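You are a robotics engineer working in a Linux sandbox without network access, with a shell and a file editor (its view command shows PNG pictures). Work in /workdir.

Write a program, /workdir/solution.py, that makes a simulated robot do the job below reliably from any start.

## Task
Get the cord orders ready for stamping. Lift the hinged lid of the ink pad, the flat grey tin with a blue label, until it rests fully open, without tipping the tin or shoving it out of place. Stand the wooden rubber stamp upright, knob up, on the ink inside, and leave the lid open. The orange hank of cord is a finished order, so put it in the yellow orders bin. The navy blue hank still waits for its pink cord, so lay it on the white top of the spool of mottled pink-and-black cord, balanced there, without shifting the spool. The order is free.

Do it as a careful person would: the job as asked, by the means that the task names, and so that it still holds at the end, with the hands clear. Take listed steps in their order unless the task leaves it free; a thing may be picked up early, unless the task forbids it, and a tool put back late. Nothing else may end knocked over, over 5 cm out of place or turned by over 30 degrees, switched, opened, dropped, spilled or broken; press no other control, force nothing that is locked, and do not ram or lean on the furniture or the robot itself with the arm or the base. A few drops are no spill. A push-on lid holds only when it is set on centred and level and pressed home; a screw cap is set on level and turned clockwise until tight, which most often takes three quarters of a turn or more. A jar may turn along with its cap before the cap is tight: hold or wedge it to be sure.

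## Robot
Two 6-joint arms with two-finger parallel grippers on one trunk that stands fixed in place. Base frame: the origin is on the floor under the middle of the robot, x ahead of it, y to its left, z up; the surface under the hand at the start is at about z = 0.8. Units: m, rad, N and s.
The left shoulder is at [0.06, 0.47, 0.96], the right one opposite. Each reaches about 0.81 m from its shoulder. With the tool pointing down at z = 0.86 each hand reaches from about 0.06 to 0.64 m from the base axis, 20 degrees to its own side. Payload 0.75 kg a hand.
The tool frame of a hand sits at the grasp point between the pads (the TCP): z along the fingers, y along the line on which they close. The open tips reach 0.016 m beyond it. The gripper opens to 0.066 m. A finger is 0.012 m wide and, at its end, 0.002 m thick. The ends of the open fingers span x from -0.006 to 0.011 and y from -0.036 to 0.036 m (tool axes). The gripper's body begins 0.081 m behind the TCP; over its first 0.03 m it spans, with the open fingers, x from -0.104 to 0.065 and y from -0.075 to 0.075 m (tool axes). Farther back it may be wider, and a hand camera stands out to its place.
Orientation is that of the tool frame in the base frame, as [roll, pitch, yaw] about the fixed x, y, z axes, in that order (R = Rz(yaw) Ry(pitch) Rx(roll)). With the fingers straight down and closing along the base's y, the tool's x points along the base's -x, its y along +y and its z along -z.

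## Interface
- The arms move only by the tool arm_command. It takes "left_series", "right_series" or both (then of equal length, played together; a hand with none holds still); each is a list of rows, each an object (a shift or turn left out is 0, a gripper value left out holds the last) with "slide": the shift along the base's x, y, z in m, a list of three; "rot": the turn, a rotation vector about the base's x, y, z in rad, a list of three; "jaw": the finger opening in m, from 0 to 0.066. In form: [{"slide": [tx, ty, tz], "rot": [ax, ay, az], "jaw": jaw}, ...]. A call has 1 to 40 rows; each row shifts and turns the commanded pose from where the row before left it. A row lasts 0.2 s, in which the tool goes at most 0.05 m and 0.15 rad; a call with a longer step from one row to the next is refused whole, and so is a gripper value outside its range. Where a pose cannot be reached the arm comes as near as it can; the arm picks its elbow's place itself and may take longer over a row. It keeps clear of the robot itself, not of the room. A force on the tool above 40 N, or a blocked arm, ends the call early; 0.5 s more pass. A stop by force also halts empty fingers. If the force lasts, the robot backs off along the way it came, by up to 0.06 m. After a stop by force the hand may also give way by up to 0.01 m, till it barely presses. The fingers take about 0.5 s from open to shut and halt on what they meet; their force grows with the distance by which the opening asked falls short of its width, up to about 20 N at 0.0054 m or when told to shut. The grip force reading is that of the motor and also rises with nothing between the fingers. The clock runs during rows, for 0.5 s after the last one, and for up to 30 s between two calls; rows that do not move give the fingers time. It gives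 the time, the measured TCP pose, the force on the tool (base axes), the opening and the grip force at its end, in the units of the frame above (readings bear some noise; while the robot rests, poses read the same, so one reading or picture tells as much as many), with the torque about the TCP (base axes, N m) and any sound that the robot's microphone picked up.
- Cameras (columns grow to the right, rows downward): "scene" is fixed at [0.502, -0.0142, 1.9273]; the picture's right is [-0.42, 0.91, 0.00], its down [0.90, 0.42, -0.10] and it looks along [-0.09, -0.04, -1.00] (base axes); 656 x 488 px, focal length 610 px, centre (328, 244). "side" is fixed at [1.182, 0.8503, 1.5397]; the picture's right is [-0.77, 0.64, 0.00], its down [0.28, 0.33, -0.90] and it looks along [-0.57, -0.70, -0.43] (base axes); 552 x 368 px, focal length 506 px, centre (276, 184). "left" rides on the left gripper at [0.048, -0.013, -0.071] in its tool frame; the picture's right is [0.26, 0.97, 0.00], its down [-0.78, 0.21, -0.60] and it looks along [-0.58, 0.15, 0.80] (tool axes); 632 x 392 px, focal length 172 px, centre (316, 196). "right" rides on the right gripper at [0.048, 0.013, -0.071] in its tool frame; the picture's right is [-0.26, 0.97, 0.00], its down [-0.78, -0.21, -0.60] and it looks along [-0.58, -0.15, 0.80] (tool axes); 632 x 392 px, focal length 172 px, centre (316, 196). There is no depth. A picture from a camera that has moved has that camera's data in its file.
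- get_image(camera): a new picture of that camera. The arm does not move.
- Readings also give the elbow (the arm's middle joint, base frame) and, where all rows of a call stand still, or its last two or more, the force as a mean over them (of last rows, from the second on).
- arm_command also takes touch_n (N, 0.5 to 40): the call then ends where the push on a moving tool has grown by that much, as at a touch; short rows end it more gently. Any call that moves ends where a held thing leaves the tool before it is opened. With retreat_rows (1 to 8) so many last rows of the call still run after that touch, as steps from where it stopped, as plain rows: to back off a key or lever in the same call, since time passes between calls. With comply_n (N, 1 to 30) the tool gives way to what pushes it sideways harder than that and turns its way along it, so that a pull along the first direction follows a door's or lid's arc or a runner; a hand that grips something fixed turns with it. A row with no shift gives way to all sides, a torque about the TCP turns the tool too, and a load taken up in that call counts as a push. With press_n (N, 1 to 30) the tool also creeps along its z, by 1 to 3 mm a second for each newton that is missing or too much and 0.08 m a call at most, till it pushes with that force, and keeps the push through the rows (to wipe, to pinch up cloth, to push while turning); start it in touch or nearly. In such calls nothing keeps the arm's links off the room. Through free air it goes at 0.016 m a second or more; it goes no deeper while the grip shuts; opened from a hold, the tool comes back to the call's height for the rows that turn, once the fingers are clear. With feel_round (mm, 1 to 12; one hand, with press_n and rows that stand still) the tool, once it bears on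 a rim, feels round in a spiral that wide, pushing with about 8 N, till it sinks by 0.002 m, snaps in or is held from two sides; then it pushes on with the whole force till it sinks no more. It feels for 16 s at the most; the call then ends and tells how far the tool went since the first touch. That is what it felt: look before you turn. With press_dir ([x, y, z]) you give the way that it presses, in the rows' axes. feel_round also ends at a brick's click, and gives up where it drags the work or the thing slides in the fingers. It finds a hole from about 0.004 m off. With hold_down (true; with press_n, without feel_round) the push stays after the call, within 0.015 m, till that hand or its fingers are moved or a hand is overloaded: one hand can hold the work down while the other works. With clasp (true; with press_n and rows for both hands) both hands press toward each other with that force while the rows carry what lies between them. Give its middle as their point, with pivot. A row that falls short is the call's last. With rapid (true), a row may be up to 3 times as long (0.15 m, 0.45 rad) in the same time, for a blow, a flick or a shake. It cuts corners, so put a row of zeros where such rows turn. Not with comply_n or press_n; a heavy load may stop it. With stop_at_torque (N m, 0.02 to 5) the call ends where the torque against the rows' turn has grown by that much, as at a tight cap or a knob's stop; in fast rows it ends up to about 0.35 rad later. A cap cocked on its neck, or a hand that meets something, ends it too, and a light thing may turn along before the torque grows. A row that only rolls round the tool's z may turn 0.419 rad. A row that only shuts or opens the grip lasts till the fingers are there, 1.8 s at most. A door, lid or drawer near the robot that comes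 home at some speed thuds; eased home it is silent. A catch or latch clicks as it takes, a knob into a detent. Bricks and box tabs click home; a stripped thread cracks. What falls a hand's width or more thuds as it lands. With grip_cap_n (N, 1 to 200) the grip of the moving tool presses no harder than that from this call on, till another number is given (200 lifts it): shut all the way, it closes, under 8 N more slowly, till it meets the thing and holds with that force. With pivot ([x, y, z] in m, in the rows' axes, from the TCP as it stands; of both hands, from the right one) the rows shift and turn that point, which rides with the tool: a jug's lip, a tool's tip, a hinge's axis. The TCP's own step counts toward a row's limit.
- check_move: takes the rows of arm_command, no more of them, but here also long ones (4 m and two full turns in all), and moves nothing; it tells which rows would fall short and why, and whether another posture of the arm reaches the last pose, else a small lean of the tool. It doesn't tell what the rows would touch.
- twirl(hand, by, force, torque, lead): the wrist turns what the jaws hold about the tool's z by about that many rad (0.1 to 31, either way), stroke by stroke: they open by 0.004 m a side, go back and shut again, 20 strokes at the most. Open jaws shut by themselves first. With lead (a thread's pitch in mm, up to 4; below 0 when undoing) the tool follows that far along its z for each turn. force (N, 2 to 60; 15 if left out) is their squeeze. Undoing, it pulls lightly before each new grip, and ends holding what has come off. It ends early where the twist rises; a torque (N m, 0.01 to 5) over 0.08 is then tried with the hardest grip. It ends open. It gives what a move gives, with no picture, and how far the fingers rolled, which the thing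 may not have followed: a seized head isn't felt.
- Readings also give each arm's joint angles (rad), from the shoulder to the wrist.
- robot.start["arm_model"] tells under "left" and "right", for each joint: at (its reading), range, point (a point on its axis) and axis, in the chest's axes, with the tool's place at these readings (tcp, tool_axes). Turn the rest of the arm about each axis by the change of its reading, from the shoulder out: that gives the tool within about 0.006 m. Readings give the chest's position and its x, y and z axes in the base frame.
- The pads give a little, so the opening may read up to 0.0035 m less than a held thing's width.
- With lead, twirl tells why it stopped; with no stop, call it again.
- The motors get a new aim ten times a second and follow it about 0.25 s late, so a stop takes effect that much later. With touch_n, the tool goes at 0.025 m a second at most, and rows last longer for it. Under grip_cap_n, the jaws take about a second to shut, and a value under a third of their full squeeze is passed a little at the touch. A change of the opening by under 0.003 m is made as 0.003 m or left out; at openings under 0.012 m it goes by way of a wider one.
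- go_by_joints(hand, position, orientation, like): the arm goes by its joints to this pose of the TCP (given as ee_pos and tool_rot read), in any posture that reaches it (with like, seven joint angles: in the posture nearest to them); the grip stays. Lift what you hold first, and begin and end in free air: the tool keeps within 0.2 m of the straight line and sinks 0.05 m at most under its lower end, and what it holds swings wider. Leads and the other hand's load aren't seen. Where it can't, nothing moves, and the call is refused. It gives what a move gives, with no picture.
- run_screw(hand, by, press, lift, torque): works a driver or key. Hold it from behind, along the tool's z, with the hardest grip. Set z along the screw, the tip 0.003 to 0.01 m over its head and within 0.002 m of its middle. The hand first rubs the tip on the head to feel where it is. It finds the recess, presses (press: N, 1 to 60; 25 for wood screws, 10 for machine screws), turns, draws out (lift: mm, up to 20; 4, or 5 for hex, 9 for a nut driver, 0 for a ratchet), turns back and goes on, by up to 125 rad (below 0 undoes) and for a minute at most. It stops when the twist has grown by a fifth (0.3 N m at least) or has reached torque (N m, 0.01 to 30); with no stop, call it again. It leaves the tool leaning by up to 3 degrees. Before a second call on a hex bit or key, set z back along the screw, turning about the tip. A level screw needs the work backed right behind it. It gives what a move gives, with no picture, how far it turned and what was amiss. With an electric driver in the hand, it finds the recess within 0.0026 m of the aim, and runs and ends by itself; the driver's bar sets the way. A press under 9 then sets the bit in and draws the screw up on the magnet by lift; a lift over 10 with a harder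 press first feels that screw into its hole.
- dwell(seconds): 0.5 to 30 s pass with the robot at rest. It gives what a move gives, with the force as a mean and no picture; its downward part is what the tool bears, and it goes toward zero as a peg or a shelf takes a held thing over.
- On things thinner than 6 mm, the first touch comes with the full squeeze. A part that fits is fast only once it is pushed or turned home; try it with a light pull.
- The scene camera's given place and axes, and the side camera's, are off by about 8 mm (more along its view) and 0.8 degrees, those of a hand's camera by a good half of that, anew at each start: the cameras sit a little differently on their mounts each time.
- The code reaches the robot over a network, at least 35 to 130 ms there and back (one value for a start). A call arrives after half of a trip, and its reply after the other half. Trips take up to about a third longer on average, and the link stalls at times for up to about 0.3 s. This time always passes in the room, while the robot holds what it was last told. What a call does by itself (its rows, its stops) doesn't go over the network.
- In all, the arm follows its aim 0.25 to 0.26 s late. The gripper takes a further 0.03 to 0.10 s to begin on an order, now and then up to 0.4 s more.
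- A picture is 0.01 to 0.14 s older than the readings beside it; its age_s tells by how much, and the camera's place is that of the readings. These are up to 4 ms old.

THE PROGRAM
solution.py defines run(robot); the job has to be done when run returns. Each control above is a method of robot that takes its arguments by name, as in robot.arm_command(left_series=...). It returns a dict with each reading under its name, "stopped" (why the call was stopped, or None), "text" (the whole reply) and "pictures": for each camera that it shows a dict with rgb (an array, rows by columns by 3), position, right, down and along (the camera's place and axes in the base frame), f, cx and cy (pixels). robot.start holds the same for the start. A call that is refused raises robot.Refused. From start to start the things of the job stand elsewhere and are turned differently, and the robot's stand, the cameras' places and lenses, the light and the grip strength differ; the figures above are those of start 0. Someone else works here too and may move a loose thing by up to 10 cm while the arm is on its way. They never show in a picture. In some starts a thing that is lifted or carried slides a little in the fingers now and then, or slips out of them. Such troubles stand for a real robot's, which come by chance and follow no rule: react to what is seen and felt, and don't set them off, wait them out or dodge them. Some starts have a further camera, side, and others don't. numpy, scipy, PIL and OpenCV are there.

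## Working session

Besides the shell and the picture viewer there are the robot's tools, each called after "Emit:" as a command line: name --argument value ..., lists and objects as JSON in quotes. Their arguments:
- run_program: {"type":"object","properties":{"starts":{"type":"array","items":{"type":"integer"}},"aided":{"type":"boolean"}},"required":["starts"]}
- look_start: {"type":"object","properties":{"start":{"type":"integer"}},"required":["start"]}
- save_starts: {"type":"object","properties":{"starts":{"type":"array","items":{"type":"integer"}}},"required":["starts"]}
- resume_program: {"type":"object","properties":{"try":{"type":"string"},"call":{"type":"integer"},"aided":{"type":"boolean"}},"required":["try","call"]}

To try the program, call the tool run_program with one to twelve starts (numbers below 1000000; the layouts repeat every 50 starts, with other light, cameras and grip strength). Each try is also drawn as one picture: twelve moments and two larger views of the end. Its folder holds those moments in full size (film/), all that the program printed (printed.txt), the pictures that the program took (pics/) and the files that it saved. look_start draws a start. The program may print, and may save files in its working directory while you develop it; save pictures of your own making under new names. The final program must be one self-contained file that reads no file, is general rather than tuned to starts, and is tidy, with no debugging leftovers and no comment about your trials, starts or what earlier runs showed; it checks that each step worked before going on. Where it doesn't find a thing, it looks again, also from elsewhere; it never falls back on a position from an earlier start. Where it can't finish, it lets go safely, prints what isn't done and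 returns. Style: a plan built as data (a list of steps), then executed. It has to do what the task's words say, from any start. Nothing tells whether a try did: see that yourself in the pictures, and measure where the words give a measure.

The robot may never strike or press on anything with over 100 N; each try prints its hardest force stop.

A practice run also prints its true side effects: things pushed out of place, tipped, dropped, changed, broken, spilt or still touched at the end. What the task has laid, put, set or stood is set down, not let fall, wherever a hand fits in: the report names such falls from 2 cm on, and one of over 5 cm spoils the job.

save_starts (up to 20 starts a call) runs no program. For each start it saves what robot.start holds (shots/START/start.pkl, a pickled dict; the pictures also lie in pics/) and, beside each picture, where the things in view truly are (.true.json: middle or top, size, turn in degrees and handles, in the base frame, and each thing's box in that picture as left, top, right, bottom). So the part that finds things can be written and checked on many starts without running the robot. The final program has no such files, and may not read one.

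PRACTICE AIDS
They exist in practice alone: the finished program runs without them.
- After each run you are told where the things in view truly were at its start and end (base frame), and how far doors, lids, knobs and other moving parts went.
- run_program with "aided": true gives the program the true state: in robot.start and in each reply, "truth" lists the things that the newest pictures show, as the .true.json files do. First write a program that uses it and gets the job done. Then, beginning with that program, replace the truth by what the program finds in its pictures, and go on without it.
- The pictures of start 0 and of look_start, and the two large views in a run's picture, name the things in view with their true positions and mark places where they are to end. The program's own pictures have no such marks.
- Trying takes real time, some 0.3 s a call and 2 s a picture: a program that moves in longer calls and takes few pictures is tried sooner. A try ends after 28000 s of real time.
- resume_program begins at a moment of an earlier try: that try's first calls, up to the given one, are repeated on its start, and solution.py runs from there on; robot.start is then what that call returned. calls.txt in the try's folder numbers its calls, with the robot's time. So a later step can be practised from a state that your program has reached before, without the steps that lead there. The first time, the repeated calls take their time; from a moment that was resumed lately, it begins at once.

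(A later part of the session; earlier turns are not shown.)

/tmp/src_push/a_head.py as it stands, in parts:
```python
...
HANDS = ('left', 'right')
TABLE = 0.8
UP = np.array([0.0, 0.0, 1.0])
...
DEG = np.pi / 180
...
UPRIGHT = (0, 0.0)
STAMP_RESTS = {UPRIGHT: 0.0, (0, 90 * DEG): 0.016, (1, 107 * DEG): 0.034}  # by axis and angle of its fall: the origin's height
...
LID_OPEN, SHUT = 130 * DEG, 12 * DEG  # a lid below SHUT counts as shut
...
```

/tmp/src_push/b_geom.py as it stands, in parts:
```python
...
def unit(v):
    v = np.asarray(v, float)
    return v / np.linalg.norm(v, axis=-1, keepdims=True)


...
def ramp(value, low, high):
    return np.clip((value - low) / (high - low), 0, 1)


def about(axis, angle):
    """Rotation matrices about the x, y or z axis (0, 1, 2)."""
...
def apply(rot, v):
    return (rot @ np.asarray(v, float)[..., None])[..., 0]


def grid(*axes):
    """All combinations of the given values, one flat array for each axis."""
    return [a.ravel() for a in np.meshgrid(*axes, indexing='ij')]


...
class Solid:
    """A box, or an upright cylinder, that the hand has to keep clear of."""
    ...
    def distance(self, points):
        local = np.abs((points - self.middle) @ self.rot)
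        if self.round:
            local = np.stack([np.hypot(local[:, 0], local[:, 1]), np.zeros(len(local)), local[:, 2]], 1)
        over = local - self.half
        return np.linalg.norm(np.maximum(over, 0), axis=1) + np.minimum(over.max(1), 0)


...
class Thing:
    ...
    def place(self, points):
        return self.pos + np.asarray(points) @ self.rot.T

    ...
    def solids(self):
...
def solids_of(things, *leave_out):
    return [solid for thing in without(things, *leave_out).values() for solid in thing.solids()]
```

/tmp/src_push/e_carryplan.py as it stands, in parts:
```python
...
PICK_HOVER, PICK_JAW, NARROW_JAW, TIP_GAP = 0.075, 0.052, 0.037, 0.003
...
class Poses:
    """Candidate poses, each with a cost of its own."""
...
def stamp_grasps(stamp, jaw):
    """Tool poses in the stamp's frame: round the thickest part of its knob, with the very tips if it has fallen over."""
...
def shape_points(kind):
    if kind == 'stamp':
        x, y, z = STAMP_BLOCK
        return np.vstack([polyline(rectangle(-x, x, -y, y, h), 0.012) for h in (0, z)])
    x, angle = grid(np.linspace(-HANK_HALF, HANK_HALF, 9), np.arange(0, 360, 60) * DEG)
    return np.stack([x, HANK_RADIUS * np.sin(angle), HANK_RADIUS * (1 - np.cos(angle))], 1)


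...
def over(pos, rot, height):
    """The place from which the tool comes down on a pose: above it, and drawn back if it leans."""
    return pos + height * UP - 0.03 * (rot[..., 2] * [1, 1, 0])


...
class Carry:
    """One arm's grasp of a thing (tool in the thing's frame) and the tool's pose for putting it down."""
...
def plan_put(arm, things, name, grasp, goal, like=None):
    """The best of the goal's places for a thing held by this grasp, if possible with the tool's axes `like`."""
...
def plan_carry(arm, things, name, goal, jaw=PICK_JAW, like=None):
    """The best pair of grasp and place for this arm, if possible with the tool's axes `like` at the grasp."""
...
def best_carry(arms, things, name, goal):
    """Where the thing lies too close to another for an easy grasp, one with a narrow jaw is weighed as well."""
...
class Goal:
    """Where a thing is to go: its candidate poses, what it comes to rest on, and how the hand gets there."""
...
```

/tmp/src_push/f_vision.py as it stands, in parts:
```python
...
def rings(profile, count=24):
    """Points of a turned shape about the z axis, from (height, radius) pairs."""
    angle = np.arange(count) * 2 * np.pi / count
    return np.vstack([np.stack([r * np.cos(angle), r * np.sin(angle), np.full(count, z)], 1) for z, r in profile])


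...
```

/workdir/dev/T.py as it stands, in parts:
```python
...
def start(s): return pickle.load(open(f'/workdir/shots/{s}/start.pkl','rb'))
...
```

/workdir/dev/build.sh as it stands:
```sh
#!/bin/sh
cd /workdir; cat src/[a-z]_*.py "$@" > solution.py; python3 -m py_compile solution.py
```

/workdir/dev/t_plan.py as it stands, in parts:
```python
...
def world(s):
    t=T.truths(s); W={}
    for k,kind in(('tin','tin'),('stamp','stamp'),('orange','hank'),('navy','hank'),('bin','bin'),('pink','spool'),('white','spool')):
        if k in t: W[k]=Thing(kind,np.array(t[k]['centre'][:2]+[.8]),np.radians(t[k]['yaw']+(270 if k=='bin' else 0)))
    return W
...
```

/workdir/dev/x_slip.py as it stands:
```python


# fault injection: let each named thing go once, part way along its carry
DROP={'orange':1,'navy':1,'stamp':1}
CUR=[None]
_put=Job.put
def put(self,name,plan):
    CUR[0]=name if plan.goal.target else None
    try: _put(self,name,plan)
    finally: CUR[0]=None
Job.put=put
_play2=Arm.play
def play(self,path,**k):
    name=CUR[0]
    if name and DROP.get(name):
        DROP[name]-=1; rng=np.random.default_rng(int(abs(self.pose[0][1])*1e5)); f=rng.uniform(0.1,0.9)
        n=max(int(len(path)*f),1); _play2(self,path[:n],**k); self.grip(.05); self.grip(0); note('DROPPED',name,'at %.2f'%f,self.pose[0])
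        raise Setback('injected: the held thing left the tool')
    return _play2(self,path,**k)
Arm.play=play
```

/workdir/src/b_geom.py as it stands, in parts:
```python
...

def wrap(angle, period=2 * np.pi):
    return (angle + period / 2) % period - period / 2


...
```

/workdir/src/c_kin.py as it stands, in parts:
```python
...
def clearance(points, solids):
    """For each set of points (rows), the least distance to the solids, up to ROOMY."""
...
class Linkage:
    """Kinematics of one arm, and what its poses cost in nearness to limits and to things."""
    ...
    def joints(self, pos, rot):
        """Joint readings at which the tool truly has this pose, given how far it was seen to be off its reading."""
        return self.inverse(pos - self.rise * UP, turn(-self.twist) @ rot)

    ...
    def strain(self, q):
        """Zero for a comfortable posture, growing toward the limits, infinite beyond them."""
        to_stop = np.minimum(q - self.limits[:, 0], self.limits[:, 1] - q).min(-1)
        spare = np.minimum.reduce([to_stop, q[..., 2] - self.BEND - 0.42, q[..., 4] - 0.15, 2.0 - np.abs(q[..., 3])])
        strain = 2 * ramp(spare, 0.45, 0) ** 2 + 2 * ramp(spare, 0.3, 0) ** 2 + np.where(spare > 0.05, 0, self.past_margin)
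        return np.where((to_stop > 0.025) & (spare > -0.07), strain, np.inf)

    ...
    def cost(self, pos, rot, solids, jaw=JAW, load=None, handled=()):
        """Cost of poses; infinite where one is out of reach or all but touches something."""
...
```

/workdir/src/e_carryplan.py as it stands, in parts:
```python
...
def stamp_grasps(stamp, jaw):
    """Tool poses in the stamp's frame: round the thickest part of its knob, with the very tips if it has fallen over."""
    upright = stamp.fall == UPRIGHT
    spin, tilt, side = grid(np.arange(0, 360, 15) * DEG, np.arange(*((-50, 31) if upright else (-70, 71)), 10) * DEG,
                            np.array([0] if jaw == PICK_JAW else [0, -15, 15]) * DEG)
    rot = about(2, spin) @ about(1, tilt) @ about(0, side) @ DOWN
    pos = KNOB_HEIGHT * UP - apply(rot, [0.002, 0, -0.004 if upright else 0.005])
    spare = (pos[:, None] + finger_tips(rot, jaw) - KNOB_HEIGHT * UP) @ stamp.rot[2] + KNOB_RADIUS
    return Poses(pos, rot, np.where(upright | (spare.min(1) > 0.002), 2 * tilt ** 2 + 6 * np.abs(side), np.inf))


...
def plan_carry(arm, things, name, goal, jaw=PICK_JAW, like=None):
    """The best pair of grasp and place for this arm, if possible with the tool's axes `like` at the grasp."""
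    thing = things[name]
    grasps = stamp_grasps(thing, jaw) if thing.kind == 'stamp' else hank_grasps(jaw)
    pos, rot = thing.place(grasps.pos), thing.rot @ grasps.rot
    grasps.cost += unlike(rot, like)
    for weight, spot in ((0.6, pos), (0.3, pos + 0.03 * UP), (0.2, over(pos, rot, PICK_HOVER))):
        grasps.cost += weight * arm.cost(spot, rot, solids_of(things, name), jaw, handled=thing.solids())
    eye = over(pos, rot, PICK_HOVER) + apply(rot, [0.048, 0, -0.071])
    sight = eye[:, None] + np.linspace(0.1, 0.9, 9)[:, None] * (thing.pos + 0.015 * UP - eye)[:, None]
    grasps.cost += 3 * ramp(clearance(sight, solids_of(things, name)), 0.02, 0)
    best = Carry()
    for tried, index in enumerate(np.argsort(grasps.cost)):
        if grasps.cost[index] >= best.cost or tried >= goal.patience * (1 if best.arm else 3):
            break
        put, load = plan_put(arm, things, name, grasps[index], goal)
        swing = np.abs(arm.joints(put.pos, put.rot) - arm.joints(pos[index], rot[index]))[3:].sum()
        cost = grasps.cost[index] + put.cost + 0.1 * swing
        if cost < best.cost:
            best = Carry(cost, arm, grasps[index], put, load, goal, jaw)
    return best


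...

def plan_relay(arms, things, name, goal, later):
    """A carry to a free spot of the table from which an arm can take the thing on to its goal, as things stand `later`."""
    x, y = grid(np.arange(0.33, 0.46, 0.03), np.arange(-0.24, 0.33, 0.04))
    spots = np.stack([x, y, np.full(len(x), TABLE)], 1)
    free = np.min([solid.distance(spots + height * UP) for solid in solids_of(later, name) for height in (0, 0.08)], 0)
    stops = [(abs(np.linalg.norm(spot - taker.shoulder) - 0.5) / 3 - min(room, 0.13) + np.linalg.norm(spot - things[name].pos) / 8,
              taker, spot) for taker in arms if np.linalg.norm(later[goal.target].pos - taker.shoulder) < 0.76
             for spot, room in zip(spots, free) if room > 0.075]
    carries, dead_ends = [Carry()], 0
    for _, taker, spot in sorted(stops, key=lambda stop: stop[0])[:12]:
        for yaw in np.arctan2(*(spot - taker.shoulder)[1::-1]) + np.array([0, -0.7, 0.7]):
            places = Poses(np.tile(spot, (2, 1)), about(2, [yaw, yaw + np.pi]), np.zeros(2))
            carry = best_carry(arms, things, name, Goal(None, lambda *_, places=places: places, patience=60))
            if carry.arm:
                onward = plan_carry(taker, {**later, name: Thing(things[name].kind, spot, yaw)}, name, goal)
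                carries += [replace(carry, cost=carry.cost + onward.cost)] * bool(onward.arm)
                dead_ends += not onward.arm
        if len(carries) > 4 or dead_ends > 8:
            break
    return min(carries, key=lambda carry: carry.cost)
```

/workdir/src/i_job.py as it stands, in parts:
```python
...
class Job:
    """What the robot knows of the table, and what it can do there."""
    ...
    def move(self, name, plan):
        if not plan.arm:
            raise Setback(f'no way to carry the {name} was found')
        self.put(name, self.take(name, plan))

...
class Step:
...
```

View /tmp/v.png

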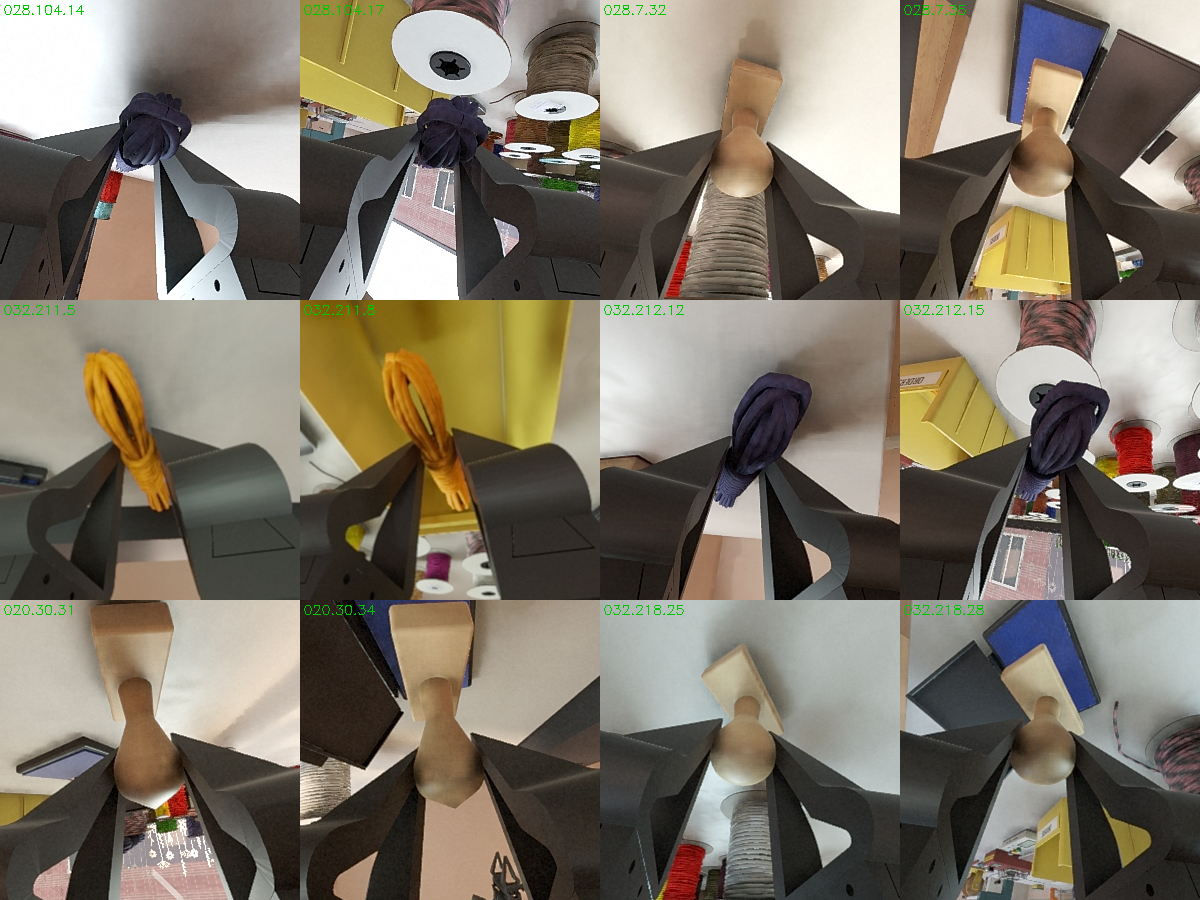

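```bash
cd /workdir; cat dev/t_plan.py; cat dev/t_mc.py; cat dev/ed.py; cp -r src /tmp/src_before_lying
```

```text
exec(open('/workdir/dev/shots.py').read())
from multiprocessing import Pool
def world(s):
    t=T.truths(s); W={}
    for k,kind in(('tin','tin'),('stamp','stamp'),('orange','hank'),('navy','hank'),('bin','bin'),('pink','spool'),('white','spool')):
        if k in t: W[k]=Thing(kind,np.array(t[k]['centre'][:2]+[.8]),np.radians(t[k]['yaw']+(270 if k=='bin' else 0)))
    return W
def one(s):
    W=world(s); A=[Linkage(T.start(s),h) for h in HANDS]; o=[]; t0=time.time()
    for name,goal in(('orange',IN_BIN),('navy',ON_SPOOL),('stamp',ON_INK)):
        if name=='stamp':
            c,a,w=plan_lid(A,W); o.append('lid %s%.1f'%(a.hand[0],c)+(' P%d(%.1f)'%(round(w.lift/DEG),w.cost) if isinstance(w,Pinch) else '')); W['tin'].lid=LID_OPEN
        c=min((plan_carry(a,W,name,goal) for a in A),key=lambda c:c.cost); o.append('%s%.1f'%(c.arm.hand[0],c.cost) if c.arm else 'INF')
        if not c.arm or c.grasp.cost>8: r=plan_relay(A,W,name,goal,W); o[-1]+='(relay %.1f)'%r.cost
        if name=='orange': W.pop(name)
        if name=='navy': W[name]=Thing('hank',W['pink'].pos+[0,0,.118],-.7)
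    return '%d: '%s+' '.join(o)+' %ds'%(time.time()-t0)
if __name__=='__main__': print(*Pool(2).map(one,list(map(int,sys.argv[1:])) or range(35)),sep='\n')
exec(open('/workdir/dev/t_plan.py').read().split('def one')[0])
class FakeJob(Job):
    def __init__(self,A,W): self.arms,self.things,self.log,self.seen=A,W,[],W; self.open_from=LID_OPEN-3*DEG
    def move(self,name,plan):
        if not plan.arm: raise Setback('INF')
        rot=plan.put.rot@plan.grasp.rot.T; self.goal=plan.goal.target
        self.things[name]=Thing(self.things[name].kind,plan.put.pos-rot@plan.grasp.pos,np.arctan2(rot[1,0],rot[0,0]))
        if self.goal=='bin': self.things[name].pos[2]=.805
        self.log.append('%s%s%.1f/%.1f'%(plan.arm.hand[0],'' if self.goal else '~',plan.grasp.cost,plan.put.cost)+(' narrow %s'%plan.grasp.pos if plan.jaw<.05 else '')+(' z%.3f'%(plan.put.pos-rot@plan.grasp.pos)[2])); self.worst=max(self.worst,plan.grasp.cost)
    worst=0
    def slide_tin(self,d): self.log.append('slide%s %.1f'%(d[:2],plan_drag(self.arms,self.things,d)[0])); self.things['tin'].pos=self.things['tin'].pos+d
def pts(t):
    if t.kind=='tin': return t.place(polyline(rectangle(-.055,.055,-.046,.038,.01),.008))
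    if t.kind=='bin': return t.place(polyline(rectangle(-.1175,.1175,-.075,.075,.01),.008))
    return t.place(shape_points(t.kind))
def moved(s,name,k):
    rng=np.random.default_rng([s,k,len(name),ord(name[0])]); W=world(s)
    for n in {'orange':(),'bin':(),'navy':('orange',)}.get(name,('orange','navy')): W.pop(n,0)
    if name in('tin','stamp'): W['navy']=Thing('hank',W['pink'].pos+[0,0,.118],-.7)
    for _ in range(200):
        a=rng.uniform(0,6.283); d=rng.uniform(.05,.1)*np.array([np.cos(a),np.sin(a),0])
        P=np.vstack([pts(replace(W[name],pos=W[name].pos+f*d)) for f in (.33,.66,1)])
        if clearance(P,solids_of(W,name))>.003 and P[:,0].min()>.215 and P[:,0].max()<.77 and P[:,1].min()>-.42: W[name]=replace(W[name],pos=W[name].pos+d); return W
def carry(J,name,*goal):
    for _ in range(4):
        J.carry(name,*goal)
        if J.goal: return
    raise Setback('LOOP')
def one(a):
    s,name,k=a; W=moved(s,name,k)
    if W is None: return None
    J=FakeJob([Linkage(T.start(s),h) for h in HANDS],W); t0=time.time(); ok=True; where=W[name].pos[:2].round(3); gap=clearance(pts(W[name]),solids_of(W,name))
    try:
        if name in('orange','bin'): carry(J,'orange',IN_BIN,OVER_BIN)
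        elif name=='navy': carry(J,'navy',ON_SPOOL)
        else:
            if not J.stamp_clears_lid(): J.move_stamp_aside()
            c,arm,w=plan_lid(J.arms,W)
            for _ in range(2):
                if not np.isfinite(c): J.log.append('[tin yaw %d spool at %s]'%(W['tin'].yaw/DEG,W['tin'].local(W['pink'].pos)[:2])); J.make_room(); c,arm,w=plan_lid(J.arms,W)
            J.log.append('lid %s%.1f'%(type(w).__name__[0],c))
            if not np.isfinite(c): raise Setback('LID')
            J.worst=max(J.worst,c/2); W['tin'].lid=LID_OPEN; carry(J,'stamp',ON_INK)
    except Setback as e: ok=False; J.log.append(str(e))
    return a,ok,J.worst,'%d,%s,%d %s gap%d %s %ds'%(s,name,k,where,gap*1e3,' '.join(J.log),time.time()-t0)
if __name__=='__main__':
    if ',' in sys.argv[1]: jobs=[(int(a),b,int(c)) for a,b,c in (x.split(',') for x in sys.argv[1:])]
    else: jobs=[(s,n,k) for n in sys.argv[1].split() for s in range(35) for k in range(int(sys.argv[2]))]
    R=[r for r in Pool(2).map(one,jobs,1) if r]
    for a,ok,w,t in R:
        if not ok or w>8 or ',' in sys.argv[1]: print('' if ok else 'FAIL',t)
    for n in sorted({r[0][1] for r in R}): print(n,sum(r[1] for r in R if r[0][1]==n),'of',sum(r[0][1]==n for r in R))
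def sub(f,a,b):
    f=f if '/' in f else 'src/'+[n for n in __import__('os').listdir('/workdir/src') if n.startswith(f+'_')][0]
    s=open('/workdir/'+f).read(); assert s.count(a)==1,(f,s.count(a),a); open('/workdir/'+f,'w').write(s.replace(a,b))
```

```bash
cd /workdir; export OMP_NUM_THREADS=1 OPENBLAS_NUM_THREADS=1; python3 - <<'E'
import sys; sys.path.insert(0,'dev'); from ed import sub
sub('c',"ROOMY = 0.03\n","ROOMY = 0.03\nBASE_PLATE = Solid(np.array([-0.1, 0, TABLE]), np.eye(3), (0.285, 0.7, 0.025))  # with the gap that the arm keeps from it\n")
sub('c',"clearance(np.concatenate([points, fore], 1), solids), points","clearance(np.concatenate([points, fore], 1), solids + [BASE_PLATE]),\n                                  points")
sub('c',"points[:, bulk, 2].min(1) - TABLE,\n                                  clearance(points[:, bulk], handled)","points[:, bulk, 2].min(1) - TABLE, clearance(points[:, bulk], handled)")
E
grep -n "BASE_PLATE" -A2 src/c_kin.py | tail -5
(time python3 dev/t_plan.py > /tmp/new_plan.txt) 2>&1 | grep real; mv src /tmp/src_new; cp -r /tmp/src_before_lying src; python3 dev/t_plan.py > /tmp/old_plan.txt; rm -r src; mv /tmp/src_new src; diff <(sed 's/ [0-9]*s$//' /tmp/old_plan.txt) <(sed 's/ [0-9]*s$//' /tmp/new_plan.txt)
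```

```text
16-
--
108:        return np.minimum.reduce([clearance(np.concatenate([points, fore], 1), solids + [BASE_PLATE]),
109-                                  points[:, bulk, 2].min(1) - TABLE, clearance(points[:, bulk], handled) + 0.003])
110-
real	1m32.370s
8,9c8,9
< 7: r8.7 l1.1 lid r0.0 l0.1
< 8: r13.1 l1.6 lid l2.9 l0.1
---
> 7: r8.7 l1.1 lid l0.8 l0.1
> 8: r13.3 l1.6 lid l2.9 l0.1
12c12
< 11: r6.4 l1.8 lid l0.0 l0.1
---
> 11: r6.4 l1.8 lid l0.5 l0.1
```

```bash
cd /workdir; export OMP_NUM_THREADS=1 OPENBLAS_NUM_THREADS=1; python3 - <<'E'
import sys; sys.path.insert(0,'dev'); from ed import sub
sub('e','''    spin, tilt, side = grid(np.arange(0, 360, 15) * DEG, np.arange(*((-50, 31) if upright else (-70, 71)), 10) * DEG,
                            np.array([0] if jaw == PICK_JAW else [0, -15, 15]) * DEG)
''','''    tilts, sides = range(-50, 31, 10) if upright else range(-120, 121, 10), [0] if jaw == PICK_JAW else [0, -15, 15]
    spin, tilt, side = np.radians(grid(range(0, 360, 15), tilts, sides))
''')
sub('e','''    return Poses(pos, rot, np.where(upright | (spare.min(1) > 0.002), 2 * tilt ** 2 + 6 * np.abs(side), np.inf))
''','''    ease = 2 * tilt ** 2 if upright else 0.5 * tilt ** 2 + 2 * (1 + rot[..., 2] @ stamp.rot[2])
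    return Poses(pos, rot, np.where(upright | (spare.min(1) > 0.002), ease + 6 * np.abs(side), np.inf))
''')
sub('e','''    grasps.cost += 3 * ramp(clearance(sight, solids_of(things, name)), 0.02, 0)
''','''    grasps.cost += 3 * ramp(clearance(sight, solids_of(things, name)), 0.02, 0)
    if thing.fall != UPRIGHT:  # seen end on, its distance cannot be told
        grasps.cost += 5 * ramp(unit(eye - thing.pos) @ thing.rot[:, 2], 0.5, 0.75)
''')
sub('e','''def plan_relay(arms, things, name, goal, later):
    """A carry to a free spot of the table from which an arm can take the thing on to its goal, as things stand `later`."""
    x, y = grid(np.arange(0.33, 0.46, 0.03), np.arange(-0.24, 0.33, 0.04))
    spots = np.stack([x, y, np.full(len(x), TABLE)], 1)
    free = np.min([solid.distance(spots + height * UP) for solid in solids_of(later, name) for height in (0, 0.08)], 0)
    stops = [(abs(np.linalg.norm(spot - taker.shoulder) - 0.5) / 3 - min(room, 0.13) + np.linalg.norm(spot - things[name].pos) / 8,
              taker, spot) for taker in arms if np.linalg.norm(later[goal.target].pos - taker.shoulder) < 0.76
             for spot, room in zip(spots, free) if room > 0.075]
    carries, dead_ends = [Carry()], 0
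    for _, taker, spot in sorted(stops, key=lambda stop: stop[0])[:12]:
        for yaw in np.arctan2(*(spot - taker.shoulder)[1::-1]) + np.array([0, -0.7, 0.7]):
            places = Poses(np.tile(spot, (2, 1)), about(2, [yaw, yaw + np.pi]), np.zeros(2))
            carry = best_carry(arms, things, name, Goal(None, lambda *_, places=places: places, patience=60))
''','''def table_goal(places):
    return Goal(None, lambda *_: places, patience=60)


def free_spots(takers, things, name):
    """The best dozen pairs of an arm and a spot of the table, clear of other things, at which it takes a thing with ease."""
    x, y = grid(np.arange(0.33, 0.46, 0.03), np.arange(-0.24, 0.33, 0.04))
    spots = np.stack([x, y, np.full(len(x), TABLE)], 1)
    free = np.min([solid.distance(spots + height * UP) for solid in solids_of(things, name) for height in (0, 0.08)], 0)
    stops = [(abs(length(spot - taker.shoulder) - 0.5) / 3 + length(spot - things[name].pos) / 8 - min(room, 0.13), taker, spot)
             for taker in takers for spot, room in zip(spots, free) if room > 0.075]
    return [stop[1:] for stop in sorted(stops, key=lambda stop: stop[0])[:12]]


def plan_righting(arms, things):
    """A carry that stands the fallen stamp on a free spot or, if it lies too awkwardly, lays it there, knob toward an arm."""
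    stamp, stops = things['stamp'], free_spots(arms, things, 'stamp')
    spots, yaws = np.array([spot for _, spot in stops]), np.arange(0, 360, 30) * DEG
    rank, yaw = grid(np.arange(len(spots)), yaws)
    standing = best_carry(arms, things, 'stamp', table_goal(Poses(spots[rank], about(2, yaw), 0.1 * rank)))
    if standing.cost < 6:
        return standing
    turns = [heading_of(taker.shoulder - spot) - heading_of(stamp.rot[:, 2]) for taker, spot in stops]
    places = Poses(spots + STAMP_RESTS[stamp.fall] * UP, about(2, turns) @ stamp.rot, 3 + 0.1 * np.arange(len(spots)))
    return min(standing, best_carry(arms, things, 'stamp', table_goal(places)), key=lambda carry: carry.cost)


def plan_relay(arms, things, name, goal, later):
    """A carry to a free spot of the table from which an arm can take the thing on to its goal, as things stand `later`."""
    carries, dead_ends = [Carry()], 0
    for taker, spot in free_spots([arm for arm in arms if length(later[goal.target].pos - arm.shoulder) < 0.76], later, name):
        for yaw in heading_of(spot - taker.shoulder) + np.array([0, -0.7, 0.7]):
            places = Poses(np.tile(spot, (2, 1)), about(2, [yaw, yaw + np.pi]), np.zeros(2))
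            carry = best_carry(arms, things, name, table_goal(places))
''')
sub('b','''def wrap(''','''def length(v):
    return np.linalg.norm(v, axis=-1)


def heading_of(v):
    return np.arctan2(v[..., 1], v[..., 0])


def wrap(''')
E
grep -n "length" src/*.py | grep -v '"""' | cut -c1-150
cat > dev/t_fall.py <<'E'
exec(open('/workdir/dev/t_plan.py').read().split('def one')[0])
def fallen(s,k):
    rng=np.random.default_rng([s,k,77]); W=world(s); W.pop('orange'); W['navy']=Thing('hank',W['pink'].pos+[0,0,.118],-.7); W['tin'].lid=LID_OPEN
    for _ in range(500):
        f=rng.uniform(0,1); p=W['stamp'].pos*f+W['tin'].pos*(1-f)+np.r_[rng.normal(size=2)*.05,0]; fall=list(STAMP_RESTS)[1+rng.integers(2)]
        t=Thing('stamp',p+STAMP_RESTS[fall]*UP,rng.uniform(0,6.283),fall=fall); P=t.place(np.vstack([shape_points('stamp'),rings([(.04,.008),(.062,.016),(.078,.005)])]))
        if clearance(P,solids_of(W,'stamp'))>.002 and P[:,0].min()>.215: W['stamp']=t; return W,clearance(P,solids_of(W,'stamp'))
def one(a):
    s,k=a; W,gap=fallen(s,k); A=[Linkage(T.start(s),h) for h in HANDS]; t=W['stamp']; t0=time.time(); ok=False
    o='%d,%d %s fall%d knob%d gap%d:'%(s,k,t.pos[:2],t.fall[0],heading_of(t.rot[:,2])/DEG,gap*1e3); n=0
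    for n in range(1,4):
        c=plan_righting(A,W)
        if not c.arm: o+=' INF'; break
        rot=c.put.rot@c.grasp.rot.T; pos=c.put.pos-rot@c.grasp.pos; t=W['stamp']; g=t.rot@c.grasp.rot
        eye=over(t.place(c.grasp.pos),g,PICK_HOVER)+apply(g,[.048,0,-.071])
        o+=' %s%s %.1f(%.1f/%.1f) lean%d>%d see%.2f'%(c.arm.hand[0],'U' if rot[2,2]>.9 else 'L',c.cost,c.grasp.cost,c.put.cost,np.arccos(-g[2,2])/DEG,np.arccos(-c.put.rot[2,2])/DEG,unit(eye-t.pos)@t.rot[:,2])
        if rot[2,2]>.9: ok=True; break
        W['stamp']=Thing('stamp',pos,heading_of((rot@about(*t.fall).T)[:,0]),fall=t.fall)
    return ok,n,('' if ok else 'FAIL ')+o+' %ds'%(time.time()-t0)
if __name__=='__main__':
    R=Pool(2).map(one,[(s,k) for s in range(35) for k in range(int(sys.argv[1]))],1)
    for i,r in enumerate(R):
        if not r[0] or i%int(sys.argv[2])==0: print(r[2])
    print(sum(r[0] for r in R),'of',len(R),'two-step',sum(r[0] and r[1]>1 for r in R))
E
time python3 dev/t_fall.py 2 3
```

```text
src/a_head.py:23:# The things, each in its own frame: origin on the table under its middle, x along its length.
src/b_geom.py:8:def length(v):
src/d_lidplan.py:185:    for length in (0.022, 0.036):
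src/d_lidplan.py:187:        for shift in length * about(2, tin.yaw + np.arange(8) * np.pi / 4)[..., 0]:
src/e_carryplan.py:192:    stops = [(abs(length(spot - taker.shoulder) - 0.5) / 3 + length(spot - things[name].pos) / 8 - min(room, 0.13), taker, spot
src/e_carryplan.py:213:    for taker, spot in free_spots([arm for arm in arms if length(later[goal.target].pos - arm.shoulder) < 0.76], later, name):
src/f_vision.py:61:        length = np.linalg.norm(side, axis=1) + 1e-9
src/f_vision.py:62:        hulls.append((order, uv[order], side, length, side[:, ::-1] * [1, -1] / length[:, None]))
src/f_vision.py:65:    for k, (order, corners, side, length, normal) in enumerate(hulls[:len(outline.parts)]):
src/f_vision.py:66:        ends = np.cumsum(length)
src/f_vision.py:69:        share = 1 - (ends[i] - along) / length[i]
src/i_job.py:99:        state, match, length = fit.settle(state, np.r_[np.zeros(6), thing.lid], spread, radius)
src/i_job.py:100:        if match < 0.45 or length < 60 or np.abs(state[3:6]).max() > 14 * DEG or abs(state[2]) > 0.025:
0,0 [0.346 0.238] fall0 knob169 gap30: lU 1.6(1.2/0.0) lean20>70 see0.32 0s
FAIL 0,1 [0.452 0.202] fall0 knob-161 gap24: INF 0s
1,1 [0.318 0.129] fall1 knob54 gap27: lU 1.7(1.3/0.0) lean37>70 see0.24 0s
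FAIL 2,1 [0.436 0.134] fall1 knob-67 gap30: lL 6.0(2.7/3.0) lean2>2 see0.33 lL 4.5(1.5/3.0) lean7>7 see0.44 lL 4.5(1.5/3.0) lean7>7 see0.44 1s
FAIL 3,0 [0.456 0.121] fall0 knob-79 gap30: lL 5.5(2.1/3.0) lean19>19 see0.39 lL 4.6(1.6/3.0) lean10>10 see0.49 lL 4.6(1.6/3.0) lean10>10 see0.49 1s
FAIL 3,1 [0.403 0.163] fall0 knob35 gap30: lL 4.8(1.6/3.0) lean10>10 see0.49 lL 4.6(1.6/3.0) lean10>10 see0.49 lL 4.6(1.6/3.0) lean10>10 see0.49 1s
4,1 [0.323 0.115] fall1 knob16 gap30: lU 3.3(2.3/0.6) lean26>80 see0.13 0s
FAIL 5,0 [ 0.462 -0.06 ] fall0 knob9 gap15: INF 0s
6,0 [0.301 0.023] fall0 knob-43 gap30: rU 1.1(0.8/0.0) lean30>59 see0.42 0s
FAIL 6,1 [0.322 0.145] fall0 knob-34 gap8: INF 0s
FAIL 7,1 [0.377 0.063] fall0 knob-28 gap13: INF 0s
9,0 [0.373 0.184] fall0 knob-56 gap30: lU 1.6(1.2/0.0) lean20>70 see0.32 0s
FAIL 10,1 [0.419 0.218] fall1 knob-108 gap3: INF 0s
12,0 [0.38  0.141] fall1 knob163 gap30: lU 2.7(1.5/0.6) lean26>80 see0.13 0s
FAIL 12,1 [0.423 0.226] fall1 knob144 gap30: lL 4.5(1.5/3.0) lean7>7 see0.44 lL 4.5(1.5/3.0) lean7>7 see0.44 lL 4.5(1.5/3.0) lean7>7 see0.44 1s
13,1 [0.338 0.286] fall0 knob123 gap30: lU 1.9(1.4/0.0) lean30>59 see0.42 0s
15,0 [0.404 0.139] fall1 knob178 gap30: lU 1.7(1.3/0.0) lean37>70 see0.24 0s
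FAIL 15,1 [0.415 0.093] fall0 knob-145 gap30: INF 0s
16,1 [0.322 0.076] fall1 knob62 gap30: lU 1.6(1.3/0.0) lean37>70 see0.24 0s
18,0 [0.485 0.078] fall1 knob-150 gap19: lU 3.0(1.9/0.6) lean26>80 see0.13 0s
FAIL 18,1 [0.361 0.066] fall0 knob-62 gap2: INF 0s
FAIL 19,1 [0.268 0.074] fall1 knob-38 gap23: lL 5.6(2.4/3.0) lean2>2 see0.33 lL 4.5(1.5/3.0) lean7>7 see0.44 lL 4.5(1.5/3.0) lean7>7 see0.44 1s
FAIL 20,1 [0.397 0.078] fall0 knob133 gap10: lL 4.6(1.6/3.0) lean10>10 see0.49 lL 4.6(1.6/3.0) lean10>10 see0.49 lL 4.6(1.6/3.0) lean10>10 see0.49 1s
FAIL 21,0 [ 0.412 -0.018] fall1 knob75 gap8: INF 0s
22,1 [0.39  0.114] fall0 knob87 gap2: lU 4.3(3.8/0.0) lean30>59 see0.42 0s
FAIL 23,1 [0.409 0.146] fall0 knob54 gap30: lL 11.5(6.3/3.0) lean28>28 see0.30 lL 4.6(1.6/3.0) lean10>10 see0.49 lL 4.6(1.6/3.0) lean10>10 see0.49 1s
24,0 [0.36  0.102] fall1 knob-148 gap30: lU 2.5(1.4/0.6) lean26>80 see0.13 0s
25,1 [0.454 0.109] fall0 knob144 gap30: lU 2.9(2.6/0.0) lean30>59 see0.42 0s
FAIL 26,0 [0.489 0.082] fall0 knob-44 gap9: INF 0s
FAIL 26,1 [0.476 0.103] fall0 knob-123 gap18: INF 0s
27,0 [0.323 0.284] fall0 knob43 gap30: lU 1.2(0.8/0.0) lean30>59 see0.42 0s
28,1 [0.365 0.128] fall0 knob146 gap30: lU 1.8(1.1/0.0) lean20>70 see0.32 0s
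30,0 [ 0.341 -0.026] fall1 knob-138 gap27: rU 4.5(1.8/2.4) lean26>80 see0.13 0s
FAIL 31,0 [0.375 0.193] fall0 knob136 gap30: lL 4.6(1.6/3.0) lean10>10 see0.49 lL 4.6(1.6/3.0) lean10>10 see0.49 lL 4.6(1.6/3.0) lean10>10 see0.49 1s
31,1 [0.275 0.176] fall0 knob1 gap30: lU 1.3(0.8/0.0) lean30>59 see0.42 0s
FAIL 32,1 [0.376 0.07 ] fall0 knob-25 gap30: lL 5.1(1.8/3.0) lean10>10 see0.49 lL 4.6(1.6/3.0) lean10>10 see0.49 lL 4.6(1.6/3.0) lean10>10 see0.49 1s
33,0 [0.358 0.221] fall0 knob-7 gap30: lU 2.5(1.4/0.6) lean10>80 see0.22 0s
FAIL 34,0 [0.397 0.129] fall0 knob-159 gap30: INF 0s
FAIL 34,1 [0.447 0.167] fall1 knob18 gap30: INF 0s
49 of 70 two-step 0
real	0m13.138s
user	0m23.717s
sys	0m0.480s
```

```bash
cd /workdir; export OMP_NUM_THREADS=1 OPENBLAS_NUM_THREADS=1; python3 - <<'E'
import sys; sys.path.insert(0,'dev'); from ed import sub
sub('e','''def table_goal(places):
    return Goal(None, lambda *_: places, patience=60)
''','''def table_goal(places, patience=60):
    return Goal(None, lambda *_: places, patience=patience)
''')
sub('e',"table_goal(Poses(spots[rank], about(2, yaw), 0.1 * rank)))","table_goal(Poses(spots[rank], about(2, yaw), 0.1 * rank), 600))")
E
sed -i "s/; n=0$/; n=0; o+='S%d'%len(free_spots(A,W,'stamp'))/" dev/t_fall.py
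time python3 dev/t_fall.py 2 12
```

```text
0,0 [0.346 0.238] fall0 knob169 gap30:S12 lU 1.6(1.2/0.0) lean20>70 see0.32 0s
FAIL 0,1 [0.452 0.202] fall0 knob-161 gap24:S12 INF 0s
FAIL 2,1 [0.436 0.134] fall1 knob-67 gap30:S12 lL 6.0(2.7/3.0) lean2>2 see0.33 lL 4.5(1.5/3.0) lean7>7 see0.44 lL 4.5(1.5/3.0) lean7>7 see0.44 1s
FAIL 3,0 [0.456 0.121] fall0 knob-79 gap30:S12 lL 5.5(2.1/3.0) lean19>19 see0.39 lL 4.6(1.6/3.0) lean10>10 see0.49 lL 4.6(1.6/3.0) lean10>10 see0.49 1s
FAIL 3,1 [0.403 0.163] fall0 knob35 gap30:S12 lL 4.8(1.6/3.0) lean10>10 see0.49 lL 4.6(1.6/3.0) lean10>10 see0.49 lL 4.6(1.6/3.0) lean10>10 see0.49 1s
FAIL 5,0 [ 0.462 -0.06 ] fall0 knob9 gap15:S12 INF 0s
6,0 [0.301 0.023] fall0 knob-43 gap30:S12 rU 1.1(0.8/0.0) lean30>59 see0.42 0s
FAIL 6,1 [0.322 0.145] fall0 knob-34 gap8:S12 INF 0s
FAIL 7,1 [0.377 0.063] fall0 knob-28 gap13:S12 INF 0s
FAIL 10,1 [0.419 0.218] fall1 knob-108 gap3:S12 INF 0s
12,0 [0.38  0.141] fall1 knob163 gap30:S12 lU 2.7(1.5/0.6) lean26>80 see0.13 0s
FAIL 12,1 [0.423 0.226] fall1 knob144 gap30:S12 lL 4.5(1.5/3.0) lean7>7 see0.44 lL 4.5(1.5/3.0) lean7>7 see0.44 lL 4.5(1.5/3.0) lean7>7 see0.44 1s
FAIL 15,1 [0.415 0.093] fall0 knob-145 gap30:S12 INF 0s
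18,0 [0.485 0.078] fall1 knob-150 gap19:S12 lU 3.0(1.9/0.6) lean26>80 see0.13 0s
FAIL 18,1 [0.361 0.066] fall0 knob-62 gap2:S12 INF 0s
FAIL 19,1 [0.268 0.074] fall1 knob-38 gap23:S12 lL 5.6(2.4/3.0) lean2>2 see0.33 lL 4.5(1.5/3.0) lean7>7 see0.44 lL 4.5(1.5/3.0) lean7>7 see0.44 1s
FAIL 20,1 [0.397 0.078] fall0 knob133 gap10:S12 lL 4.6(1.6/3.0) lean10>10 see0.49 lL 4.6(1.6/3.0) lean10>10 see0.49 lL 4.6(1.6/3.0) lean10>10 see0.49 1s
FAIL 21,0 [ 0.412 -0.018] fall1 knob75 gap8:S12 INF 0s
FAIL 23,1 [0.409 0.146] fall0 knob54 gap30:S12 lL 11.5(6.3/3.0) lean28>28 see0.30 lL 4.6(1.6/3.0) lean10>10 see0.49 lL 4.6(1.6/3.0) lean10>10 see0.49 1s
24,0 [0.36  0.102] fall1 knob-148 gap30:S12 lU 2.5(1.4/0.6) lean26>80 see0.13 0s
FAIL 26,0 [0.489 0.082] fall0 knob-44 gap9:S12 INF 0s
FAIL 26,1 [0.476 0.103] fall0 knob-123 gap18:S12 INF 0s
30,0 [ 0.341 -0.026] fall1 knob-138 gap27:S12 rU 4.5(1.8/2.4) lean26>80 see0.13 0s
FAIL 31,0 [0.375 0.193] fall0 knob136 gap30:S12 lL 4.6(1.6/3.0) lean10>10 see0.49 lL 4.6(1.6/3.0) lean10>10 see0.49 lL 4.6(1.6/3.0) lean10>10 see0.49 1s
FAIL 32,1 [0.376 0.07 ] fall0 knob-25 gap30:S12 lL 5.1(1.8/3.0) lean10>10 see0.49 lL 4.6(1.6/3.0) lean10>10 see0.49 lL 4.6(1.6/3.0) lean10>10 see0.49 1s
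FAIL 34,0 [0.397 0.129] fall0 knob-159 gap30:S12 INF 0s
FAIL 34,1 [0.447 0.167] fall1 knob18 gap30:S12 INF 0s
49 of 70 two-step 0
real	0m13.027s
user	0m24.128s
sys	0m0.440s
```

```bash
cd /workdir; export OMP_NUM_THREADS=1 OPENBLAS_NUM_THREADS=1; cat > /tmp/d.py <<'E'
exec(open('/workdir/dev/t_fall.py').read().split('def one')[0].replace("exec(open('/workdir/dev/t_plan.py').read().split('","").split('\n',1)[1] if False else '')
exec(open('/workdir/dev/t_plan.py').read().split('def one')[0])
exec('def fallen'+open('/workdir/dev/t_fall.py').read().split('def fallen')[1].split('def one')[0])
for s,k in ((3,1),(0,1),(34,0)):
    W,_=fallen(s,k); A=[Linkage(T.start(s),h) for h in HANDS]; th=W['stamp']
    print(s,k,{n:t.pos[:2].round(2) for n,t in W.items()},[(a.hand[0],p[:2].round(2)) for a,p in free_spots(A,W,'stamp')][:5])
    G=stamp_grasps(th,PICK_JAW); G=G[np.isfinite(G.cost)]; print(len(G.cost))
    pos,rot=th.place(G.pos),th.rot@G.rot; arm=A[0]
    c=arm.cost(pos,rot,solids_of(W,'stamp'),PICK_JAW,handled=th.solids()); st=arm.strain(arm.joints(pos,rot))
    spots=np.array([p for _,p in free_spots(A,W,'stamp')]); rank,yaw=grid(np.arange(len(spots)),np.arange(0,360,30)*DEG); goal=table_goal(Poses(spots[rank],about(2,yaw),0.1*rank))
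    for i in np.argsort(G.cost)[:14]:
        print('  tilt %d lean %d camup %.2f c %.1f strain %.1f put %.1f'%(np.arccos(-G.rot[i][2,2])/DEG,np.arccos(-rot[i][2,2])/DEG,rot[i][2,0],c[i],st[i],plan_put(arm,W,'stamp',G[i],goal)[0].cost))
E
sed -i 1d /tmp/d.py; python3 /tmp/d.py
```

```text
3 1 {'tin': array([0.28, 0.05]), 'stamp': array([0.4 , 0.16]), 'navy': array([ 0.57, -0.03]), 'bin': array([ 0.55, -0.23]), 'pink': array([ 0.57, -0.03]), 'white': array([0.6 , 0.22])} [('l', array([0.42, 0.16])), ('l', array([0.42, 0.2 ])), ('l', array([0.39, 0.2 ])), ('l', array([0.42, 0.24])), ('l', array([0.36, 0.2 ]))]
176
  tilt 59 lean 30 camup -0.50 c inf strain 0.0 put 0.6
  tilt 59 lean 30 camup 0.50 c inf strain 0.0 put 0.0
  tilt 50 lean 40 camup 0.64 c inf strain 0.1 put 0.0
  tilt 50 lean 40 camup -0.64 c inf strain 0.1 put 0.0
  tilt 70 lean 20 camup -0.34 c inf strain 0.0 put inf
  tilt 70 lean 20 camup 0.34 c inf strain 0.0 put 0.0
  tilt 40 lean 50 camup 0.77 c inf strain 0.5 put 0.0
  tilt 40 lean 50 camup -0.77 c inf strain 0.5 put 0.0
  tilt 80 lean 10 camup -0.17 c 3.2 strain 0.0 put inf
  tilt 80 lean 10 camup 0.17 c inf strain 0.0 put 0.7
  tilt 29 lean 59 camup 0.87 c inf strain 1.7 put 0.0
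  tilt 29 lean 59 camup -0.87 c inf strain 1.5 put 0.0
  tilt 90 lean 0 camup 0.00 c 0.1 strain 0.0 put inf
  tilt 90 lean 0 camup 0.00 c inf strain 0.0 put inf
0 1 {'tin': array([0.34, 0.1 ]), 'stamp': array([0.45, 0.2 ]), 'navy': array([0.64, 0.08]), 'bin': array([ 0.59, -0.22]), 'pink': array([0.64, 0.08]), 'white': array([0.65, 0.22])} [('l', array([0.45, 0.32])), ('r', array([ 0.33, -0.08])), ('l', array([0.42, 0.32])), ('r', array([ 0.36, -0.08])), ('l', array([0.45, 0.28]))]
176
  tilt 59 lean 30 camup -0.50 c inf strain 0.0 put 0.6
  tilt 59 lean 30 camup 0.50 c inf strain 0.0 put 0.0
  tilt 50 lean 40 camup 0.64 c inf strain 0.0 put 0.0
  tilt 50 lean 40 camup -0.64 c inf strain 0.0 put 0.0
  tilt 70 lean 20 camup -0.34 c inf strain 0.0 put inf
  tilt 70 lean 20 camup 0.34 c inf strain 0.0 put 0.0
  tilt 40 lean 50 camup 0.77 c inf strain 0.0 put 0.0
  tilt 40 lean 50 camup -0.77 c inf strain 0.0 put 0.0
  tilt 80 lean 10 camup -0.17 c inf strain 0.0 put inf
  tilt 80 lean 10 camup 0.17 c inf strain 0.0 put 0.6
  tilt 29 lean 59 camup 0.87 c inf strain 0.0 put 0.0
  tilt 29 lean 59 camup -0.87 c inf strain 0.0 put 0.0
  tilt 90 lean 0 camup 0.00 c inf strain 0.0 put inf
  tilt 90 lean 0 camup 0.00 c inf strain 0.0 put inf
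34 0 {'tin': array([ 0.33, -0.  ]), 'stamp': array([0.4 , 0.13]), 'navy': array([0.58, 0.09]), 'bin': array([ 0.55, -0.22]), 'pink': array([0.58, 0.09]), 'white': array([0.6 , 0.22])} [('l', array([0.42, 0.2 ])), ('l', array([0.42, 0.24])), ('l', array([0.39, 0.24])), ('l', array([0.42, 0.16])), ('l', array([0.42, 0.28]))]
176
  tilt 59 lean 30 camup -0.50 c inf strain 0.0 put 0.6
  tilt 59 lean 30 camup 0.50 c inf strain 0.0 put 0.0
  tilt 50 lean 40 camup 0.64 c inf strain 0.0 put 0.0
  tilt 50 lean 40 camup -0.64 c inf strain 0.0 put 0.0
  tilt 70 lean 20 camup -0.34 c inf strain 0.0 put inf
  tilt 70 lean 20 camup 0.34 c inf strain 0.0 put 0.0
  tilt 40 lean 50 camup 0.77 c inf strain 0.0 put 0.0
  tilt 40 lean 50 camup -0.77 c inf strain 0.0 put 0.0
  tilt 80 lean 10 camup -0.17 c inf strain 0.0 put inf
  tilt 80 lean 10 camup 0.17 c inf strain 0.0 put 0.7
  tilt 29 lean 59 camup 0.87 c inf strain 0.0 put 0.0
  tilt 29 lean 59 camup -0.87 c inf strain 0.0 put 0.0
  tilt 90 lean 0 camup 0.00 c inf strain 0.0 put inf
  tilt 90 lean 0 camup 0.00 c inf strain 0.0 put inf
```

```bash
cd /workdir; export OMP_NUM_THREADS=1 OPENBLAS_NUM_THREADS=1; python3 - <<'E'
import re
s=open('src/e_carryplan.py').read()
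i=s.index('def plan_righting(')
s=s[:i]+'''def plan_relay(arms, things, name, goal, later):
    """A carry to a free spot of the table from which an arm can take the thing on to its goal, as things stand `later`."""
    thing, carries, dead_ends = things[name], [Carry()], 0
    takers = [arm for arm in arms if not goal.target or norm(later[goal.target].pos - arm.shoulder) < 0.76]
    fall, turns = (UPRIGHT, [0, -0.7, 0.7]) if goal.target else (thing.fall, np.arange(0, 360, 45) * DEG)
    for taker, spot in free_spots(takers, later, name):
        for yaw in heading_of(spot - taker.shoulder) + turns:
            there = Thing(thing.kind, spot + STAMP_RESTS[fall] * UP, yaw, fall=fall)
            flips = about(2, [0, np.pi] if fall == UPRIGHT else [0])
            places = Poses(np.tile(there.pos, (len(flips), 1)), flips @ there.rot, np.zeros(len(flips)))
            carry = best_carry(arms, things, name, table_goal(places))
            if carry.arm:
                onward = plan_carry(taker, {**later, name: there}, name, goal)
                carries += [replace(carry, cost=carry.cost + onward.cost)] * bool(onward.arm)
                dead_ends += not onward.arm
        if len(carries) > 4 or dead_ends > 3 * len(turns):
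            break
    return min(carries, key=lambda carry: carry.cost)


def plan_righting(arms, things):
    """A carry that stands the fallen stamp on a free spot or, if it lies too awkwardly for that, lays it elsewhere."""
    spots = np.reshape([spot for _, spot in free_spots(arms, things, 'stamp')], (-1, 3))
    rank, yaw = grid(np.arange(len(spots)), np.arange(0, 360, 30) * DEG)
    goal = table_goal(Poses(spots[rank], about(2, yaw), 0.1 * rank))
    carry = best_carry(arms, things, 'stamp', goal)
    if carry.cost > 6:
        carry = min(carry, plan_relay(arms, things, 'stamp', goal, things), key=lambda carry: carry.cost)
    return carry


'''
s=s.replace("def table_goal(places, patience=60):","def table_goal(places):").replace("patience=patience)","patience=60)")
s=s.replace("length(spot - taker.shoulder)","norm(spot - taker.shoulder)").replace("length(spot - things","norm(spot - things")
open('src/e_carryplan.py','w').write(s)
s=open('src/b_geom.py').read().replace("def length(v):","def norm(v):")
open('src/b_geom.py','w').write(s)
E
time python3 dev/t_fall.py 4 20
```

```text
0,0 [0.346 0.238] fall0 knob169 gap30:S12 lU 1.6(1.2/0.0) lean20>70 see0.32 0s
FAIL 0,1 [0.452 0.202] fall0 knob-161 gap24:S12 INF 31s
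FAIL 2,3 [0.388 0.145] fall1 knob131 gap6:S12 INF 23s
FAIL 3,3 [0.383 0.114] fall1 knob-160 gap7:S12 INF 27s
FAIL 5,0 [ 0.462 -0.06 ] fall0 knob9 gap15:S12 INF 8s
FAIL 6,1 [0.322 0.145] fall0 knob-34 gap8:S12 INF 19s
FAIL 7,1 [0.377 0.063] fall0 knob-28 gap13:S12 INF 11s
FAIL 7,2 [0.41 0.08] fall1 knob-139 gap13:S12 INF 17s
10,0 [0.371 0.198] fall0 knob-157 gap29:S12 lU 2.1(1.7/0.0) lean30>59 see0.42 0s
FAIL 10,1 [0.419 0.218] fall1 knob-108 gap3:S12 INF 15s
15,0 [0.404 0.139] fall1 knob178 gap30:S12 lU 1.7(1.3/0.0) lean37>70 see0.24 0s
FAIL 15,1 [0.415 0.093] fall0 knob-145 gap30:S12 INF 22s
FAIL 15,2 [0.443 0.065] fall1 knob-70 gap10:S12 INF 11s
FAIL 15,3 [0.432 0.079] fall1 knob-155 gap24:S12 INF 20s
FAIL 18,1 [0.361 0.066] fall0 knob-62 gap2:S12 INF 19s
20,0 [0.385 0.207] fall0 knob-84 gap30:S12 lU 3.5(2.4/0.6) lean10>80 see0.22 0s
FAIL 21,0 [ 0.412 -0.018] fall1 knob75 gap8:S12 INF 14s
25,0 [ 0.378 -0.102] fall1 knob-171 gap12:S12 rU 5.5(2.8/2.2) lean26>80 see0.13 0s
FAIL 25,3 [0.383 0.021] fall0 knob0 gap6:S12 INF 9s
FAIL 26,0 [0.489 0.082] fall0 knob-44 gap9:S12 INF 6s
FAIL 26,1 [0.476 0.103] fall0 knob-123 gap18:S12 INF 12s
FAIL 26,2 [0.577 0.112] fall1 knob-1 gap30:S12 INF 2s
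30,0 [ 0.341 -0.026] fall1 knob-138 gap27:S12 rU 4.5(1.8/2.4) lean26>80 see0.13 0s
FAIL 34,0 [0.397 0.129] fall0 knob-159 gap30:S12 INF 29s
FAIL 34,1 [0.447 0.167] fall1 knob18 gap30:S12 INF 8s
FAIL 34,3 [0.431 0.078] fall0 knob-130 gap4:S12 INF 16s
120 of 140 two-step 21
real	3m17.159s
user	6m21.816s
sys	0m6.854s
```

```bash
cd /workdir; python3 - <<'E'
import sys; sys.path.insert(0,'dev'); from ed import sub
sub('i','''    def open_lid(self):''','''    def stand_stamp_up(self):
        self.move('stamp', plan_righting(self.arms, self.things))

    def open_lid(self):''')
sub('i','''    def stamp_clears_lid(self):''','''    def stamp_is_upright(self):
        return 'stamp' not in self.things or self.things['stamp'].fall == UPRIGHT

    def stamp_clears_lid(self):''')
sub('i','''    Step('the stamp stands clear of the lid',''','''    Step('the stamp is upright', Job.stamp_is_upright, Job.stand_stamp_up),
    Step('the stamp stands clear of the lid',''')
E
sed -i "s/^DROP=.*/DROP={'stamp':1}/" dev/x_slip.py; sh dev/build.sh dev/x_log.py dev/x_slip.py
```

```text
(no output)
```

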